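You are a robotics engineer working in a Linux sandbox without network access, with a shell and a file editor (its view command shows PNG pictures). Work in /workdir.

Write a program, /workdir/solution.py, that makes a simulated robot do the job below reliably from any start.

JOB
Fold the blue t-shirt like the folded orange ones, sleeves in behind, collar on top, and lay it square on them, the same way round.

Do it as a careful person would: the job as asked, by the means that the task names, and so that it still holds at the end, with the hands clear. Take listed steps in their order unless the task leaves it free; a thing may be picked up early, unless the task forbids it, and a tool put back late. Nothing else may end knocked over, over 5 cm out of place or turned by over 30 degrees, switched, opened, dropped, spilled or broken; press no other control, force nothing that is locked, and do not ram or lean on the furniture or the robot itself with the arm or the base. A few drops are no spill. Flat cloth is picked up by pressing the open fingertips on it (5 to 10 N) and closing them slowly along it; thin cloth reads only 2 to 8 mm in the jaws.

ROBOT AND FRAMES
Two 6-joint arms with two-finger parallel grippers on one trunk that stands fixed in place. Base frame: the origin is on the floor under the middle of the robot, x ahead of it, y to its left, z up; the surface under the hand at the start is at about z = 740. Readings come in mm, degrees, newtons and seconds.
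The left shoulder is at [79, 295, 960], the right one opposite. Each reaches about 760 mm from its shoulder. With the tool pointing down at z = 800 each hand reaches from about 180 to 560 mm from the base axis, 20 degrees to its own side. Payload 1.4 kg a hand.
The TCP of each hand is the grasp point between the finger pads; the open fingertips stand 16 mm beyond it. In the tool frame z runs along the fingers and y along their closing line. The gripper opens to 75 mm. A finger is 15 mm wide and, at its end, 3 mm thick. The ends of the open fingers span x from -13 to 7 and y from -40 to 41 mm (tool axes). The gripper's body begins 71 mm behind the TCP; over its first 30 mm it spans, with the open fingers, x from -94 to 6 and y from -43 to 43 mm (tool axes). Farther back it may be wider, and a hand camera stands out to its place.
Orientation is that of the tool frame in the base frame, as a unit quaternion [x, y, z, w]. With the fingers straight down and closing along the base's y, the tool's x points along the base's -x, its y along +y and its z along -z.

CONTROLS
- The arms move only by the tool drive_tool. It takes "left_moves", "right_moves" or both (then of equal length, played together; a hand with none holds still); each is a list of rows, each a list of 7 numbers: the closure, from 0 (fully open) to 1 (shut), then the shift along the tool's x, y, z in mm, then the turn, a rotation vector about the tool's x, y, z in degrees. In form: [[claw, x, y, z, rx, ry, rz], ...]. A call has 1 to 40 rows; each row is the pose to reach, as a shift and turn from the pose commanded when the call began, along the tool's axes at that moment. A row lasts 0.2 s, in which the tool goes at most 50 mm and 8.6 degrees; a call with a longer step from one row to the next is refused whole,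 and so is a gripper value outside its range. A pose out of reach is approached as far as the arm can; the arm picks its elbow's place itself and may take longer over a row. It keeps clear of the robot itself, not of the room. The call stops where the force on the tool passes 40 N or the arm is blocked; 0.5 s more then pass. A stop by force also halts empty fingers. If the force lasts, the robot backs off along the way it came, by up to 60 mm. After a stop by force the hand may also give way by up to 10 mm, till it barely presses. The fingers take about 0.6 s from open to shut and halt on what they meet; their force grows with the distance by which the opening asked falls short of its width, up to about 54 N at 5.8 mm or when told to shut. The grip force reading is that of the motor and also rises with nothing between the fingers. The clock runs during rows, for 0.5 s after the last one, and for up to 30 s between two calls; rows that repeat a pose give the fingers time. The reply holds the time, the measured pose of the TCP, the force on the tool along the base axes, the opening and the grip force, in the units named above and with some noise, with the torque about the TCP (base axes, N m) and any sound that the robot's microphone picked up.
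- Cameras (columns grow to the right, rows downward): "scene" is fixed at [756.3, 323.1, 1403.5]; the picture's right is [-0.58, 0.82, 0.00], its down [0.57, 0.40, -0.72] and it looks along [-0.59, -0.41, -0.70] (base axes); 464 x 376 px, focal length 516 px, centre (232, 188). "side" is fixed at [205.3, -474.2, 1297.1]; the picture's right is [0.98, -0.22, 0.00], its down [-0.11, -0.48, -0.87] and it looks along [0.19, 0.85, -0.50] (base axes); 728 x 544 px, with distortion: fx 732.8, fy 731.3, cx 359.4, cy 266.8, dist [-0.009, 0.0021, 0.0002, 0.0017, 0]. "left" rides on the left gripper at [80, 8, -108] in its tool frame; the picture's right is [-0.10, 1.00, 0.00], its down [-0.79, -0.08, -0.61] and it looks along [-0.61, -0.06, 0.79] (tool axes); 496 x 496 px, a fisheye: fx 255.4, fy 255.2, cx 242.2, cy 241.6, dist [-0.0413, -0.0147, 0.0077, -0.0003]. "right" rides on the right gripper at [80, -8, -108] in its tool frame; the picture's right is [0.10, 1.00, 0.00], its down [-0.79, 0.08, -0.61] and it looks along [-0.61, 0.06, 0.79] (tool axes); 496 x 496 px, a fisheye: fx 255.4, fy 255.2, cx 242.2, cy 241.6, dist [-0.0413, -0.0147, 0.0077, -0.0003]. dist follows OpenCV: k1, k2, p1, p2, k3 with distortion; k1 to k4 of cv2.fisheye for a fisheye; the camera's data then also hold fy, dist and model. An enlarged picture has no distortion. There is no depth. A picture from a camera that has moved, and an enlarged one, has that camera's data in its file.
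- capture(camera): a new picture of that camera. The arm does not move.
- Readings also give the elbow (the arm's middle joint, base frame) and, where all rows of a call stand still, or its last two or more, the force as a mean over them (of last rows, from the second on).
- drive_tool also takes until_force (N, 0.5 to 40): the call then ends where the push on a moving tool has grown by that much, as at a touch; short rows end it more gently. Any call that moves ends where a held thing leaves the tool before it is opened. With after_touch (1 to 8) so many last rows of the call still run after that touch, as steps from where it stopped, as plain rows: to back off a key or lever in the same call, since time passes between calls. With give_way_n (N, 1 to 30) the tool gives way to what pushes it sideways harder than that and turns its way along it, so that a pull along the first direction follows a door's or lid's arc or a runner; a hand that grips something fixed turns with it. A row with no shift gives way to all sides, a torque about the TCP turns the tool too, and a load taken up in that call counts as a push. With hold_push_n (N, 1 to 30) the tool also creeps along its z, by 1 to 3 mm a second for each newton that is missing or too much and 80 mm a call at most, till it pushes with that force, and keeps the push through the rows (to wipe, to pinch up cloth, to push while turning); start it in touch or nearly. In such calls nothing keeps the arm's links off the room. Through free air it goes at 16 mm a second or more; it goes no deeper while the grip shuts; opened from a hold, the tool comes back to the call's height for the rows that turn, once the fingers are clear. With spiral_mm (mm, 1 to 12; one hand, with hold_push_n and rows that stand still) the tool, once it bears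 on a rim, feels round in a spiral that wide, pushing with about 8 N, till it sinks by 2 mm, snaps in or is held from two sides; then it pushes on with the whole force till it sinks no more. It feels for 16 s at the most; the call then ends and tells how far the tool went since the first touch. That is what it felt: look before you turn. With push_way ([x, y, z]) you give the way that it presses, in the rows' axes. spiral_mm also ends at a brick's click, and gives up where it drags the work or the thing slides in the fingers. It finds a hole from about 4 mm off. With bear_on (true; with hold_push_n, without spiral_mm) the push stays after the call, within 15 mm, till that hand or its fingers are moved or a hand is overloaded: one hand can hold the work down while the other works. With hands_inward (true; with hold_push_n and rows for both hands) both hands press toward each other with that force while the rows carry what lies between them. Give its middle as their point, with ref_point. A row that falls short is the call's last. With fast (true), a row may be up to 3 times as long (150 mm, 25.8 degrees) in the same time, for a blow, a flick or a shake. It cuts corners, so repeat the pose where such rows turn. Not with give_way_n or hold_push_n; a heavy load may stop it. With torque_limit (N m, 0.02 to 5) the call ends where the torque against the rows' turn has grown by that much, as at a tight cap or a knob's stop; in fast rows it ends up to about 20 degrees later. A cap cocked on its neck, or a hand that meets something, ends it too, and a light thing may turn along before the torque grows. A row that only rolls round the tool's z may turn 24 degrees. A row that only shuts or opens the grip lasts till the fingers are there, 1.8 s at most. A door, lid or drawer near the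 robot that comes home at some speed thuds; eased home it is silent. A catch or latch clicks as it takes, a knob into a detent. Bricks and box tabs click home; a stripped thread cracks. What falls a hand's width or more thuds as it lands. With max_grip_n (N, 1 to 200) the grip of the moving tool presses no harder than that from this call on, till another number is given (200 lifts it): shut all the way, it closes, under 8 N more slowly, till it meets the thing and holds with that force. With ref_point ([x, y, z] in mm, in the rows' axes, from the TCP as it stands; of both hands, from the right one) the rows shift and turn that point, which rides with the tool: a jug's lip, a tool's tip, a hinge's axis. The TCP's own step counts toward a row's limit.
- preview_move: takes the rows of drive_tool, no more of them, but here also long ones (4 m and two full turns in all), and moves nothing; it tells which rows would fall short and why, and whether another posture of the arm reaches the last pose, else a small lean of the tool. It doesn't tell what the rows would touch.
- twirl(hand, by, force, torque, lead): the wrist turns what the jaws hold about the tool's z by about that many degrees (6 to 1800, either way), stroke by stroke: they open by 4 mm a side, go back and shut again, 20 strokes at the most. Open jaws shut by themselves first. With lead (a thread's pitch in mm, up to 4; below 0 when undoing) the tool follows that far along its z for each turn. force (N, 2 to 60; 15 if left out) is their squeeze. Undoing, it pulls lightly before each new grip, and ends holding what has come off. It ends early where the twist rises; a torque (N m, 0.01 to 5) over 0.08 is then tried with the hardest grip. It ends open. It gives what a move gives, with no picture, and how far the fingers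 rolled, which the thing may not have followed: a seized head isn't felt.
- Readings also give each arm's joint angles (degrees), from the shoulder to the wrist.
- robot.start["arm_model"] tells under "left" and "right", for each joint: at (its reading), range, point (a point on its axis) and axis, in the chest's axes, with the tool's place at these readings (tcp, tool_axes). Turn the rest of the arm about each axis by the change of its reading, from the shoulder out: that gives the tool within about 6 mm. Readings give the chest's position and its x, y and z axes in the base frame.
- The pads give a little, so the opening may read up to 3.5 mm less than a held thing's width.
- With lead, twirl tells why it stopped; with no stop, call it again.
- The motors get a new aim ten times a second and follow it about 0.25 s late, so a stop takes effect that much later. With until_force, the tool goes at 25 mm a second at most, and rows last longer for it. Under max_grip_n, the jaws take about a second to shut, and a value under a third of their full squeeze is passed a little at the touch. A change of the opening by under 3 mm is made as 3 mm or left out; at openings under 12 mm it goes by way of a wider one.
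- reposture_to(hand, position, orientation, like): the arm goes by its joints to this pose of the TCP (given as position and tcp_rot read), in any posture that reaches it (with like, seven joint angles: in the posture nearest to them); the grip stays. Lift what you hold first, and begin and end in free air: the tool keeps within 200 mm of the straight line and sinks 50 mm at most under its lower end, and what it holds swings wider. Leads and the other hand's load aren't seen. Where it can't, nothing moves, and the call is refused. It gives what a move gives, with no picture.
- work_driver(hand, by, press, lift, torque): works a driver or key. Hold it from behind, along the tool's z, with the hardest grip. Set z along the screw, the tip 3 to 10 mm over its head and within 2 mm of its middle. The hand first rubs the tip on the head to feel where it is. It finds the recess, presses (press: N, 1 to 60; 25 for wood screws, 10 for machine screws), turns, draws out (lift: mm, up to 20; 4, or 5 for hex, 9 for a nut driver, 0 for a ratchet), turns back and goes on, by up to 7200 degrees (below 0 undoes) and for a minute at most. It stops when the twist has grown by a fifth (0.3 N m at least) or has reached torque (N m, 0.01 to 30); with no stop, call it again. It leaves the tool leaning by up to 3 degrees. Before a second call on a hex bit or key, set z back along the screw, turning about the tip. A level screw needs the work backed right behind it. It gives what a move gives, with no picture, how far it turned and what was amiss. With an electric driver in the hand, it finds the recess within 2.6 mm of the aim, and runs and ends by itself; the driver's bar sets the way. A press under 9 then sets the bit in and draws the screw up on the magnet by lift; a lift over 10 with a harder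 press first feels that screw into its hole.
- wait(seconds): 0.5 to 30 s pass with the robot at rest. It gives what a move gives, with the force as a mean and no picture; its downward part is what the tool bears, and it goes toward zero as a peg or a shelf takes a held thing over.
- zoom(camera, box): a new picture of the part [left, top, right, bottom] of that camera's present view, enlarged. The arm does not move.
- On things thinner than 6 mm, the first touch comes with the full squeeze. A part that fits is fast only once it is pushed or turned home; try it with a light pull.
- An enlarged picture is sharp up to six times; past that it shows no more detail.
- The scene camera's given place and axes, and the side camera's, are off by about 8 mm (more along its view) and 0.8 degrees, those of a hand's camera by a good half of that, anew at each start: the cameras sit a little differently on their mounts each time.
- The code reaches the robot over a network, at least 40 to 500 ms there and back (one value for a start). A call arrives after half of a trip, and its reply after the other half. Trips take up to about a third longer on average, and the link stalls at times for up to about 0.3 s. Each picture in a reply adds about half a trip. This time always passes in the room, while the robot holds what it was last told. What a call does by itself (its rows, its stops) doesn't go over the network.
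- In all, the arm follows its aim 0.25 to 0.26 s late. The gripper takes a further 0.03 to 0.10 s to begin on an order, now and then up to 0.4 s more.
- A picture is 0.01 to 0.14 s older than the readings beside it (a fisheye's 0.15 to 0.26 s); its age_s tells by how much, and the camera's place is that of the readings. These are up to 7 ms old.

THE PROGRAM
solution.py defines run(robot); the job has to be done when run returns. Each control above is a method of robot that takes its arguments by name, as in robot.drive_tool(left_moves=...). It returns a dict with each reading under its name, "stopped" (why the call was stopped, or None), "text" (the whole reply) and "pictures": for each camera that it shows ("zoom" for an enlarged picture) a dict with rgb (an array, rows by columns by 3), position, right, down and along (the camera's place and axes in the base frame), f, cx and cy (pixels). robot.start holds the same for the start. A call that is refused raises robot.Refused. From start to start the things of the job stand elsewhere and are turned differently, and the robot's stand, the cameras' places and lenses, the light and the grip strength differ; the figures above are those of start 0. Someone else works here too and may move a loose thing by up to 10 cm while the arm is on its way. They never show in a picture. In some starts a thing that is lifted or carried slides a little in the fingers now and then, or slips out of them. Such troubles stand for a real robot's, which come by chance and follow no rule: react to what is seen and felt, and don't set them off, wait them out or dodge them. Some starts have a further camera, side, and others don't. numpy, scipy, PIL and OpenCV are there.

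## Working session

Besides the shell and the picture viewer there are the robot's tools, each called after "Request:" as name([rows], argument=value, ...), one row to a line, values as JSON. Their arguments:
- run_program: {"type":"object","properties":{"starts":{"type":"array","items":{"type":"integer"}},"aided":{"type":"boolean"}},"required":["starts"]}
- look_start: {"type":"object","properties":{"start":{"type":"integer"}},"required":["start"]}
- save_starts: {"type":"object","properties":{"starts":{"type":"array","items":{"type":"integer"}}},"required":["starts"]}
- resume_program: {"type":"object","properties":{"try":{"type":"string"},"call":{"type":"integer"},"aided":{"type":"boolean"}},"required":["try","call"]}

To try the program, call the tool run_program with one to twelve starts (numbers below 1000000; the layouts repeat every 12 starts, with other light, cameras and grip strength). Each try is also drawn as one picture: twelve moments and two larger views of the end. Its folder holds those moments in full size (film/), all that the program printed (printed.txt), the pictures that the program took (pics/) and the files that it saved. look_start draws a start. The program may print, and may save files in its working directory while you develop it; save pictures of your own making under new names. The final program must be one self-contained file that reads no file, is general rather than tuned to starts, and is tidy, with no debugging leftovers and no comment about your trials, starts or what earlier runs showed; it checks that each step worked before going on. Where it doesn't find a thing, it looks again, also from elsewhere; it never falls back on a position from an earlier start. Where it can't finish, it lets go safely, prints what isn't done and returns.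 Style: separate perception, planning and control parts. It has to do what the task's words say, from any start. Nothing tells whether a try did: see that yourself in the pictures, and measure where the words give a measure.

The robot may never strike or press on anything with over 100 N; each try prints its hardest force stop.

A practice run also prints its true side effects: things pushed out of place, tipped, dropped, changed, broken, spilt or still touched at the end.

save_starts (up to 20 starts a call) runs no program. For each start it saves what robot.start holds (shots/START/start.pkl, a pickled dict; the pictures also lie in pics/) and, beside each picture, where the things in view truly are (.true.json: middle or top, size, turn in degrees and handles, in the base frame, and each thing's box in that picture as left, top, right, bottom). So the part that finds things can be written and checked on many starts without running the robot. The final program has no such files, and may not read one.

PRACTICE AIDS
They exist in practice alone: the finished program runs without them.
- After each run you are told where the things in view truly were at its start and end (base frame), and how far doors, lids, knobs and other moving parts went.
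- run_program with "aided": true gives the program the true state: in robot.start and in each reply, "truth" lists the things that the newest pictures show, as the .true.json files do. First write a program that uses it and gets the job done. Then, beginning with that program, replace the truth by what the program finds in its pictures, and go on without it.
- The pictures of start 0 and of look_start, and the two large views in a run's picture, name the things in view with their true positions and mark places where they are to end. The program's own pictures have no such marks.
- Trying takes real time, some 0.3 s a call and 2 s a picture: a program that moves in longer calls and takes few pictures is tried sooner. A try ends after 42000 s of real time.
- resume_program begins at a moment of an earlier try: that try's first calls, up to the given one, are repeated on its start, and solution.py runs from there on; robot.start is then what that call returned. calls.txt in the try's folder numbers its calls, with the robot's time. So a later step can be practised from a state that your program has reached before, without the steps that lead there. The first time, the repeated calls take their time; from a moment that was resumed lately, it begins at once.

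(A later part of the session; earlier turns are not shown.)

```bash
cd /workdir; wc src/*.py
```

```text
   181    931   6864 src/a_base.py
   314   1568  14352 src/b_vision.py
   142    765   7019 src/c_survey.py
   185   1081   8936 src/c_tshirt.py
   305   2041  16294 src/d_plan.py
   308   1968  15599 src/e_legs.py
   213   1162   9933 src/f_pile.py
   606   4491  34950 src/f_steps.py
    98    417   4351 src/g_control.py
   388   2009  19702 src/h_job.py
  2740  16433 138000 total
```

```bash
cd /workdir; cat src/h_job.py src/f_pile.py
```

```text
# ======================================================================================
# The job. Each step looks whether the one before it worked, acts, and names the step that follows.
# ======================================================================================

MAX_STEPS = 66  # after so many the shirt is not spread again
LAST_STEPS = 14  # so many more may finish what is begun
STEPS_TO_REFOLD = 12
MENDED = 8.0  # by so much the sides of the folded shirt come right as it is carried to the pile
LIGHT_PULL = 30.0  # by so much the hands aim beyond the length of the cloth that they lay out
FOUR_LAYERS = 4.9  # the least that they read in the jaws
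SKIM = 2.5  # how much higher than where it has pressed on the table a hand pushes the pile
MOST_SLIP = 12.0  # of the upper orange shirt on the lower
PILE_RIM = np.array([6.0, 8.0])  # by so much the rounded pile is longer and wider than it looks


class Job:
    def __init__(self, robot):
        self.calibration = Calibration(robot.start)
        self.arms = Arms(robot, self.calibration)
        self.space = self.arms.space
        self.planner = self.laid = self.stacked = self.shoved = None
        self.pile_home = self.print_home = self.slip = None
        self.whereabouts = np.array([450.0, 0.0])
        self.random = np.random.default_rng(0)
        self.creep = FOLD_CREEP
        self.steps = self.lays = self.squarings = 0
        self.tried, self.balked, self.pushed, self.pile_seen = [], [], False, False
        self.undone = "the blue shirt is not folded"

    def do(self):
        self.get_bearings()
        self.go_on(self.spread)
        if self.pile_astray:
            self.steps = MAX_STEPS
            self.go_on(self.restore)

    def go_on(self, step):
        """Take step after step. One that fails is tried again with more care, and at last given up for another."""
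        resorts = {self.spread: (3, self.fetch), self.stack: (6, self.spread), self.inspect: (3, self.restore),
                   self.restore: (6, self.begin_again)}
        failures = 0
        while step and self.steps < MAX_STEPS + LAST_STEPS * (step not in (self.fetch, self.spread)):
            self.steps += 0.4 if step in (self.stack, self.restore) else 1
            self.space.caution = 7.0 * (failures % 3)
            try:
                step, failures = step(), 0
            except (Failure, ValueError, self.arms.robot.Refused) as trouble:
                print(f"{step.__name__}: {trouble}")
                self.set_down()
                patience, resort = resorts.get(step, (3, self.spread))
                step, failures = (step, failures + 1) if failures + 1 < patience else (resort, 0)

    @property
    def tolerance(self):
        """How large a flaw is let pass on the way: more as the chances to do better run out."""
        return np.interp(self.steps, [MAX_STEPS / 3, MAX_STEPS], [1.0, 1.3])

    @property
    def pattern(self):
        """The size of a folded shirt. The pile looks larger than that if it is seen aslant or has been sheared."""
        return min(self.pile_home, self.space.pile, key=lambda pile: pile.length * pile.width)

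    def varied(self, hold):
        """The hold at a cost that keeps the job from going round in circles."""
        if hold.kind == "outline":
            return replace(hold, cost=hold.cost + np.clip(0.1 * (len(self.tried) - 5), 0, 0.5) * self.random.uniform(-1, 1))
        return replace(hold, cost=hold.cost + 0.6 * max(self.tried[-5:].count(hold.kind) - 1, 0))

    # ---- Looking ----

    def take_pictures(self, poses):
        with self.arms.route() as route:
            route.swing({hand: poses.get(hand, survey_pose(hand, self.whereabouts)) for hand in HANDS}, QUICK)
            route.pause(2)
        return [self.arms.picture(hand) for hand in poses]

    def sweep(self):
        return [picture for joints in SWEEP
                for picture in self.take_pictures({hand: pose_at(hand, np.array(joints, float)) for hand in HANDS})]

    def search(self, colour, heights, pictures=None):
        """Roughly where the garment of this colour is, from the picture of a sweep that shows it best."""
        surveys = [Survey([picture], self.calibration.table, colour, heights) for picture in pictures or self.sweep()]
        found = [survey for survey in surveys if survey.found]
        if not found:
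            raise Failure(f"nothing {colour.__name__} is on the table")
        return max(found, key=lambda survey: survey.plumpness + 0.3 * survey.face_up).centre

    def get_bearings(self):
        pictures = self.sweep()
        if self.calibration.fit(pictures) < 0.6 and self.calibration.fit(self.sweep()) < 0.4:
            raise Failure("the table's edges are not clear")
        self.arms.take_bearings()
        pictures = [self.calibration.locate(picture) for picture in pictures]
        self.whereabouts = self.search(Picture.blue, FLAT, pictures)
        self.look_at_pile(self.search(Picture.orange, PILED, pictures))

    def survey(self, poses, colour, heights):
        pictures = self.take_pictures(poses)
        survey = Survey(pictures, self.calibration.table, colour, heights)
        if survey.found:
            outline = at_height(survey.outline, heights[-1])
            pictures = [self.arms.picture(picture.hand, picture.box_around(outline)) for picture in pictures]
            survey = Survey(pictures, self.calibration.table, colour, heights)
        return survey

    def overlook(self, place):
        near = min(HANDS, key=lambda hand: norm(place - shoulder(hand)[:2]))
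        return {near: overlook_pose(self.space, near, place)}

    def note_pile(self, pile):
        """The pile is seen to stand here. A way of shoving that has hardly moved it is remembered."""
        if self.shoved and norm(pile.centre - self.shoved.pile.centre) < self.shoved.stroke / 2 - 15:
            self.balked.append(self.shoved.pusher)
        self.space.pile, self.shoved, self.pile_seen = pile, None, True
        self.pile_home = self.pile_home if self.pushed else pile
        self.planner = Planner(self.space, self.pile_home, self.balked)

    def look_at_pile(self, place):
        for _ in range(3):
            survey = self.survey(self.overlook(place), Picture.orange, PILED)
            if survey.found and survey.face_up and (not survey.cut_off or norm(survey.centre - place) < 25):
                seen = Rectangle.around(survey.outline).facing(survey.centre - survey.print_centre)
                self.print_home = self.print_home if self.pushed else seen.local(survey.print_centre)
                self.slip = 2 * (seen.local(survey.print_centre) - self.print_home)
                return self.note_pile(Rectangle(seen.centre, seen.angle, *PILE_RIM + [seen.length, seen.width]))
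            place = survey.centre if survey.found else self.search(Picture.orange, PILED)
        raise Failure("the pile of orange shirts was not found")

    def look_at_shirt(self, heights=FLAT):
        for attempt in range(3):
            poses = {} if heights == STACKED else {hand: survey_pose(hand, self.whereabouts) for hand in HANDS}
            if attempt == 1 or not poses:
                poses.update(self.overlook(self.whereabouts))
            survey = self.survey(poses, Picture.blue, heights)
            self.whereabouts = survey.centre if survey.found else self.search(Picture.blue, FLAT)
            if survey.found and (attempt == 2 or not survey.cut_off):
                return survey
        raise Failure("the blue shirt was not found")

    # ---- Handling ----

    def pinch(self, poses, width, slide=(0.0, 0.0)):
        with self.arms.route() as route:
            add_pinch(route, poses, width, slide)
        if not all(self.arms.holds_cloth(hand) for hand in poses):
            raise Failure("a pinch came up empty")

    def pinch_through(self, poses):
        """Pinch the strip, and once more where the jaws have missed the side that is folded in."""
        self.pinch(poses, WIDE)
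        thin = [hand for hand in HANDS if self.arms.opening(hand) < FOUR_LAYERS]
        if thin:
            with contextlib.suppress(Unreachable), self.arms.route() as route:
                add_second_bite(route, thin)

    def pull_taut(self, span, height):
        """Spread the hands till they lag behind their aim; returns the gap to aim at for a light pull. The cloth
        stretches by about as much as the arms lag."""
        lag = 0.0
        with contextlib.suppress(Unreachable):
            while lag < 20 and span.gap < 600:
                with self.arms.route() as route:
                    route.move(span.moved(wider=55).poses(self.space, height), BRISK)
                    route.pause(1)
                span = span.moved(wider=55)
                lag = span.gap - norm(self.arms.pose("left")[:3] - self.arms.pose("right")[:3])
        return span.gap - max(2 * lag - LIGHT_PULL, 0)

    def tow(self, tow):
        self.pinch({tow.hand: tow.pose}, NARROW, -(GRIP - 3) * heading(tow.stops[0][2]))
        with self.arms.route() as route:
            add_tow(route, tow.hand, tow.stops)
        self.whereabouts = tow.stops[-1][0] - 100 * heading(tow.stops[-1][2])

    def shove(self, shove):
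        """Feel for the table beside the pile and push along it, or drag the pile by its top."""
        hand, add_legs, rise, self.shoved = shove.pusher.hand, add_drag, 0.0, shove
        if isinstance(shove.pusher, Pusher):
            with self.arms.route() as route:
                add_probe(route, hand, backed(shove.poses[0]), shove.pusher.width)
            add_legs, rise = add_shove, np.clip(self.arms.pose(hand)[2] - TABLE_Z, -14, 12) + SKIM
        self.space.pile, self.pushed, self.pile_seen = None, True, False
        try:
            with self.arms.route(rise) as route:
                add_legs(route, hand, shove.poses)
        finally:
            self.space.pile = shove.end

    def set_down(self):
        """After a mishap: lay on the table whatever still hangs from the hands, open the jaws and lift them."""
        for attempt in range(4):
            self.arms.take_bearings()
            holding = [hand for hand in HANDS if self.arms.holds_cloth(hand) and self.arms.pose(hand)[2] > TABLE_Z + 100]
            try:
                with self.arms.route() as route:
                    route.jaws([hand for hand in HANDS if hand not in holding], OPENING)
                    route.pause(2)
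                    if len(holding) == 2 and attempt == 0:
                        add_plain_lay(route, self.planner.home)
                    elif holding:
                        add_lowering(route, holding[-1], self.planner.home.span)
                    add_retreat(route, 30.0 * attempt)
                if holding:
                    self.laid, self.whereabouts = None, self.planner.home.span.moved(150).middle
                return
            except Failure as trouble:
                print(f"letting go: {trouble}")
        self.arms.open_jaws()

    @property
    def pile_astray(self):
        return self.pushed and misplacement(self.space.pile, self.pile_home) > 1.5

    # ---- Steps ----

    def fetch(self, survey=None):
        """One hand takes the shirt by a corner and lays it where both hands reach it."""
        hand, pose = self.planner.fetching(survey or self.look_at_shirt(STACKED if self.stacked else FLAT))
        self.laid, self.stacked, self.pile_seen = None, None, self.pile_seen and not self.stacked
        self.undone, self.whereabouts = "the blue shirt is not folded", self.planner.home.span.moved(70).middle
        with self.arms.route() as route:
            route.move({OTHER[hand]: parked(OTHER[hand])}, QUICK)
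        self.pinch({hand: pose}, WIDE)
        with self.arms.route() as route:
            route.shift([hand], [0, 0, 60], BRISK)
            add_lowering(route, hand, self.planner.home.span)
        return self.spread

    def spread(self, survey=None):
        """Hang the shirt from both hands, shake it and lay it out; from a fold line, this makes the first long fold."""
        if not self.pile_seen:
            self.look_at_pile(self.space.pile.centre)
        survey = survey or self.look_at_shirt()
        if self.space.pile.outside(survey.outline).min() < -25:
            return self.fetch(survey)
        shoves = self.planner.clearing(Rectangle.around(survey.outline))
        if shoves:
            self.shove(shoves[0])
            return self.spread
        lie = Lie(survey, self.laid)
        plan = self.planner.spreading(lie, [self.varied(hold) for hold in possible_holds(lie, self.laid, self.creep)], self.arms.row)
        if not plan:
            return self.fetch(survey)
        hold, poses, lay = plan
        self.tried.append(hold.kind)
        self.pinch(poses, hold.width)
        counts = 1 + self.laid.times_held(hold.spots) if self.laid else (1, 1)
        thicknesses, height = [self.arms.opening(hand) for hand in HANDS], hold.hang + 70
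        with self.arms.route() as route:
            hanging = add_hanging(route, lay, height)
        self.laid, gap = None, self.pull_taut(hanging, height)
        hanging, lay = replace(hanging, gap=gap - 10), self.planner.widened(lay, hold, gap, self.arms.row)
        with contextlib.suppress(Unreachable), self.arms.route() as route:
            route.move(hanging.poses(self.space, height), BRISK)
            add_shakes(route, hanging, height)
        with self.arms.route() as route:
            add_spreading(route, lay, hold)
        self.laid = Laid(hold.kind, [lay.span.place(hand) for hand in HANDS], thicknesses,
                         np.sign(lay.travel) * heading(lay.span.angle), counts)
        self.whereabouts = lay.span.moved(0.45 * lay.travel).middle
        return self.tuck if hold.collar else self.spread

    def tuck(self):
        """Fold the second side in behind, which leaves a strip."""
        survey = self.look_at_shirt()
        off, fold = second_fold(Lie(survey, self.laid), self.tolerance)
        self.creep = np.clip(self.creep - np.clip(off / 2, -10, 10), FOLD_CREEP - 20, FOLD_CREEP + 20)
        if fold is None:
            return self.spread(survey)
        poses, way = self.planner.tucking(*fold)
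        self.pinch(poses, NARROW, GRIP * fold[1])
        with self.arms.route() as route:
            add_tuck(route, Span.held_by(poses), way)
        self.laid, self.tried = None, []
        return self.halve

    def halve(self):
        """Lift the strip by its middle and lay it with the lower half underneath."""
        survey = self.look_at_shirt(FOLDED)
        strip = survey.face_up and survey.frame(survey.print_centre - survey.centre)
        if not strip or strip_flaw(survey, strip) > self.tolerance:
            return self.spread(survey)
        waist = cross_section(survey, strip, strip.length / 2 - FOLDED_LENGTH * min(strip.length / 462, 1))
        plan = self.planner.halving(waist.moved(wider=-2 * SIDE_INSET), strip.width + 15, self.arms.row)
        if not plan:
            self.tow(self.planner.haul(strip, (0, 180), lambda moved: self.planner.halving_cost(moved.centre, moved.angle)))
            return self.halve
        poses, lay = plan
        self.pinch_through(poses)
        with self.arms.route() as route:
            add_halving(route, lay)
        self.whereabouts, self.lays = lay.span.moved(HALF_HANG / 2).middle, 0
        return self.stack

    def stack(self):
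        """Push the pile to where both hands reach over it, square it up and lay the folded shirt on it."""
        survey = self.look_at_shirt(FOLDED)
        packet = survey.face_up and survey.frame(survey.centre - survey.print_centre)
        if not packet or not self.worth_laying(survey, packet):
            return self.spread(survey)
        self.undone = "the folded blue shirt is not on the pile"
        self.look_at_pile(self.space.pile.centre)
        shoves = self.planner.berthing(packet)
        if norm(self.slip) > (3 if shoves else 1) * MOST_SLIP + 3 * self.squarings:
            self.squarings += 1
            shoves = self.planner.squaring(self.slip, packet) or shoves
        if not shoves:
            return self.lay_on_pile(survey, packet)
        self.shove(shoves[0])
        return self.stack

    def worth_laying(self, survey, packet):
        return packet_flaw(survey, packet, self.pattern, MENDED) < 1.3 * self.tolerance

    def lay_on_pile(self, survey, packet):
        fold, chest = (cross_section(survey, packet, along - packet.length / 2) for along in (GRIP + 8, 175))
        poses = self.planner.stacking(fold.moved(wider=-2 * SIDE_INSET))
        self.pinch(poses, NARROW, (GRIP - 3) * packet.along)
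        held = Span.held_by({hand: self.arms.pose(hand) for hand in HANDS})
        held = replace(held, floor=self.space.ground(packet.centre), toes=stacking_toes(held, chest.gap))
        self.stacked = None
        with self.arms.route() as route:
            add_stacking(route, held, *self.planner.pile_lay(packet, held))
        self.lays += 1
        return self.inspect

    def pile_under(self, survey):
        """The pile where it was last seen, unless it shows elsewhere from under the shirt."""
        pile = self.space.pile
        whole = self.survey(self.overlook(pile.centre), Picture.blue_or_orange, (PILED[0], STACKED[-1]))
        bounds = (whole if whole.found else survey).bounds(pile)
        showing = (bounds - survey.bounds(pile)) * [[-1], [1]] > 20
        return replace(pile, centre=pile.point(*(showing * (bounds - pile.bounds)).sum(0)))

    def look_at_stack(self):
        """See the shirt on the pile; the pile under it has moved as the shirt has."""
        self.whereabouts = self.space.pile.centre
        survey = self.look_at_shirt(STACKED)
        packet = survey.frame(self.space.pile.along)
        self.stacked = self.stacked or (self.pile_under(survey), packet)
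        self.note_pile(self.stacked[0].carried(self.stacked[1], packet))
        return survey, packet

    def inspect(self):
        """See whether the shirt is neat and lies square on the pile; if it is only askew or flared, lay it again."""
        survey, packet = self.look_at_stack()
        if not survey.face_up or packet_flaw(survey, packet, self.pattern) > 1:
            self.undone = "the blue shirt is not neatly folded"
        elif stack_flaw(survey, self.space.pile) > 1:
            self.undone = "the blue shirt does not lie square on the pile"
        else:
            self.undone = None
        if self.undone and self.lays < 3 and survey.face_up and self.worth_laying(survey, packet):
            return self.lay_on_pile(survey, packet)
        return self.restore

    def restore(self):
        """Push the pile back to where it stood."""
        if self.stacked:
            garment = None
            self.look_at_stack()
        else:
            garment = Rectangle.around(self.look_at_shirt().outline)
            self.look_at_pile(self.space.pile.centre)
        shoves = self.pushed and self.planner.homing(garment)
        if shoves:
            self.shove(shoves[0])
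            return self.restore
        return self.begin_again()

    def begin_again(self):
        """If the shirt on the pile will not do, take it off and fold it anew."""
        return self.fetch if self.undone and self.steps < MAX_STEPS - STEPS_TO_REFOLD else None


def run(robot):
    job = Job(robot)
    try:
        job.do()
    except (Failure, robot.Refused) as trouble:
        print(f"Gave up: {trouble}")
    job.set_down()
    print(f"Not done: {job.undone}." if job.undone else "The blue shirt lies folded on the pile.")
    if job.pile_astray:
        print("Not done: the pile is not back where it stood.")


# ======================================================================================
# Planning: pushing the pile to where both hands reach over it, and back
# ======================================================================================

FINGER_FACE = 7.0  # from the fingertips' middle to their flat side
FRICTION_RADII = np.array([75.0, 115.0])  # between which the pile's friction on the table acts
BLIND_STROKE, STEERED_STROKE = 120.0, 280.0  # how far a hand may move the pile before the next look
SHELF = Rectangle((SHELF_LOW + SHELF_HIGH)[:2] / 2, 0.0, *(SHELF_HIGH - SHELF_LOW)[:2])


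def cheapest(costs, extra, limit=200):
    """The index at which the costs, with an `extra` cost that is dear to reckon, are least, and that total."""
    best = (int(np.argmin(costs)), np.inf)
    for index in np.argsort(costs)[:limit]:
        if costs[index] >= best[1]:
            break
        best = min(best, (index, costs[index] + extra(index)), key=lambda found: found[1])
    return best


def overhang(table, points, margin=10.0):
    return (np.maximum(table.outside(points) + margin, 0) / 50) ** 2


def crowding(boxes, other, margin=25.0):
    corners = other.corners().reshape(4, *[1] * np.ndim(boxes.angle), 2)
    gap = np.minimum(other.outside(boxes.corners()).min(0), boxes.outside(corners).min(0))
    return (np.maximum(margin - np.minimum(gap, other.outside(boxes.centre)), 0) / 16) ** 2


def misplacement(boxes, home):
    """One where the boxes are as far from home as they may be left."""
    return np.hypot(norm(boxes.centre - home.centre) / 28, wrap(boxes.angle - home.angle) / 17)


def leading_with(box, turn):
    """The box as it is moved: its length runs toward the edge that lies `turn` (quarter turns, in degrees) from its top."""
    sides = (box.width, box.length) if turn % 180 else (box.length, box.width)
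    return Rectangle(box.centre, box.angle + turn, *sides)


def shoved(box, drift, bend, run):
    """Where a box gets to on an arc that sets off `drift` beside its length and curves by `bend` radians a mm."""
    turn = np.degrees(bend * run)
    chord = run * np.sinc(turn / 360)
    return replace(box, centre=box.centre + chord[..., None] * heading(box.angle + drift + turn / 2), angle=box.angle + turn)


@dataclass(frozen=True)
class Pusher:
    """A way to push the pile by its side: with both fingers, which steer, or with a leaning tip, which reaches farther."""
    hand: str
    width: float
    tilt: float
    lean: float
    cost: float = field(compare=False)

    lag, run_up = SHOVE_LAG, RUN_UP

    @property
    def steers(self):
        return not self.lean

    @property
    def stroke(self):
        return STEERED_STROKE if self.steers else BLIND_STROKE

    def seat(self, box):
        """How far ahead of the moving box's middle the fingertips are."""
        return -box.length / 2 - FINGER_FACE

    def poses(self, places, ways):
        yaws = natural_yaw(self.hand, places, ways + 180)
        off = outward(self.hand, places) - yaws
        if self.lean:
            yaws = yaws + np.sign(off) * np.clip(abs(off) - 105, 0, 35)
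        return np.stack(np.broadcast_arrays(*np.moveaxis(at_height(places, 0.0), -1, 0), yaws, self.tilt,
                                            self.lean * np.sign(off)), -1)


@dataclass(frozen=True)
class Dragger:
    """A way to drag the bare pile by pressing on its top. It reaches farthest, but does not steer. Fingers that
    slope by 45 degrees no longer touch with their pads, and slide."""
    hand: str
    tilt: float
    ahead: float
    cost: float = field(compare=False)

    width, lag, run_up, steers = OPENING, DRAG_LAG, 0.0, False

    @property
    def stroke(self):
        """Not so far that sliding fingers would drop off the pile."""
        return min(BLIND_STROKE, 90.0 - self.ahead)

    def seat(self, box):
        return self.ahead

    def poses(self, places, ways):
        return sloping(self.hand, at_height(places, PILE_HEIGHT), outward(self.hand, places) + 0 * ways, self.tilt, 0)


PUSHERS = [Pusher(hand, *kind) for hand in HANDS for kind in
           ((OPENING, -14, 0, 0.0), (OPENING, -8, 0, 0.4), (0, -12, 10, 1.0), (0, -12, 22, 1.5), (0, -12, 33, 3.0))]
DRAGGERS = [Dragger(hand, tilt, ahead, cost + abs(ahead + 10) / 100) for hand in HANDS
            for tilt, cost in ((15, 4.5), (30, 4.6), (37, 4.8), (41, 5.8)) for ahead in (-50, -10, 20, 50)]


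@functools.lru_cache(None)
def pushing_reach(calibration, pusher):
    return Reach(Space(calibration), pusher.hand, lambda places, ways: [pusher.poses(places, ways)])


@dataclass
class Shove:
    """A push that moves the pile toward its edge at `turn`, acting `offset` left of its middle."""
    pile: Rectangle
    turn: float
    pusher: Pusher
    offset: float
    drift: float
    bend: float
    run: float

    def _after(self, run):
        return shoved(leading_with(self.pile, self.turn), self.drift, self.bend, run)

    @property
    def stroke(self):
        return self.run / np.ceil(self.run / self.pusher.stroke)

    @property
    def goal(self):
        return leading_with(self._after(self.run), -self.turn)

    @property
    def end(self):
        return leading_with(self._after(self.stroke), -self.turn)

    @property
    def poses(self):
        boxes = self._after(np.linspace(0, self.stroke + self.pusher.lag, int(self.stroke / 40) + 2))
        return self.pusher.poses(boxes.point(self.pusher.seat(boxes), self.offset), boxes.angle)


class PileMover:
    """Finds a short series of pushes that leaves the pile well placed."""

    DRIFT, BEND, RUN = np.meshgrid(np.arange(-18.0, 19, 6), np.linspace(-1 / 180, 1 / 180, 15), np.arange(0.0, 620, 15))

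    def __init__(self, calibration, pushers, depth):
        self.calibration, self.pushers, self.depth = calibration, pushers, depth

    def _efforts(self, pile, turn, garment):
        """Where each arc takes the pile and what it costs, and a function that gives the shove along one of them."""
        boxes = shoved(leading_with(pile, turn), self.DRIFT, self.BEND, self.RUN)
        first, acts = boxes.pick(np.s_[:, :, :1]), -np.multiply.outer(FRICTION_RADII ** 2, self.BEND[..., :1])
        ways, costs = [], []
        for pusher in self.pushers:
            reach, seat = pushing_reach(self.calibration, pusher), pusher.seat(boxes)
            for shift in (-22, 0, 22) if pusher.steers else (0,):
                offset = acts.mean(0) + shift + seat * np.sin(np.radians(self.DRIFT[..., :1]))
                landing = first.point(seat - pusher.run_up, offset[..., None])
                room = reach.cost(landing, first.angle) + (100 * (garment.outside(landing) < 45) if garment else 0)
                room += 100 * (abs(offset) > boxes.width / 2 - 25 - pusher.width / 2) + 100 * (self.calibration.table.outside(landing) > -8)
                if room.min() < 1.5:
                    room = np.maximum.accumulate(np.maximum(reach.cost(boxes.point(seat, offset[..., None]), boxes.angle), room), -1)
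                steering = (((acts - acts.mean(0) - shift) / 30) ** 4).max(0) if pusher.steers else 0.3 * self.RUN / BLIND_STROKE
                ways.append((pusher, offset))
                costs.append(np.where(room < 1.5, room + pusher.cost + steering, np.inf) + self.RUN / 300)
        costs = np.array(costs)
        trouble = (20 * overhang(self.calibration.table, boxes.corners(), 0).sum(0) + crowding(boxes, SHELF, 12)
                   + (crowding(boxes, garment) if garment else 0))
        efforts = (costs.min(0) + np.maximum.accumulate(trouble, -1) - trouble[..., :1] + np.where(self.RUN, 0.7, np.inf)
                   + (self.DRIFT / 20) ** 2 + (self.DRIFT * self.RUN / 4000) ** 2 + (self.BEND * 200) ** 2)

        def shove(index):
            arc = np.unravel_index(index, self.RUN.shape)
            pusher, offset = ways[costs[(slice(None), *arc)].argmin()]
            return Shove(pile, turn, pusher, offset[arc[:2]][0], self.DRIFT[arc], self.BEND[arc], self.RUN[arc])

        ends = leading_with(boxes, -turn)
        return replace(ends, centre=ends.centre.reshape(-1, 2), angle=ends.angle.ravel()), efforts.ravel(), shove

    def plan(self, pile, goal_cost, garment=None, extra=lambda end: 0.0):
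        """The least cost of pushes and of where they leave the pile, with an `extra` cost of that place; and the pushes."""
        series = [(goal_cost(pile).item(), 0.0, pile, [])]
        front = series[:]
        for _ in range(self.depth):
            front = sorted((longer for old in front for longer in self._extended(*old[1:], goal_cost, garment, 200 // len(front))),
                           key=lambda found: found[0])
            series, front = series + front, front[:1] + front[1::len(front) // 24 + 1]
        index, cost = cheapest(np.array([found[0] for found in series]), lambda i: extra(series[i][2]), 100)
        return cost, series[index][3]

    def _extended(self, spent, pile, shoves, goal_cost, garment, count):
        """The best ways to go on with one more push on each side, no two of which end alike."""
        for turn in (90, -90, 0, 180):
            ends, efforts, shove = self._efforts(pile, turn, garment)
            arcs = np.nonzero(efforts < 12)[0]
            totals = spent + efforts[arcs] + goal_cost(ends.pick(arcs))
            order = np.argsort(totals)
            cells = np.round(np.c_[ends.centre[arcs] / 25, ends.angle[arcs] / 8])[order]
            for k in order[np.sort(np.unique(cells, axis=0, return_index=True)[1])[:count]]:
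                yield totals[k], spent + efforts[arcs[k]], ends.pick(arcs[k]), shoves + [shove(arcs[k])]

    def homing(self, pile, home, garment=None):
        """It aims a little short of home, as the pile is easier pushed away than fetched."""
        home = replace(home, centre=home.centre - 6 * unit(home.centre))
        return self.plan(pile, lambda piles: 2.5 * misplacement(piles, home) ** 2, garment)
```

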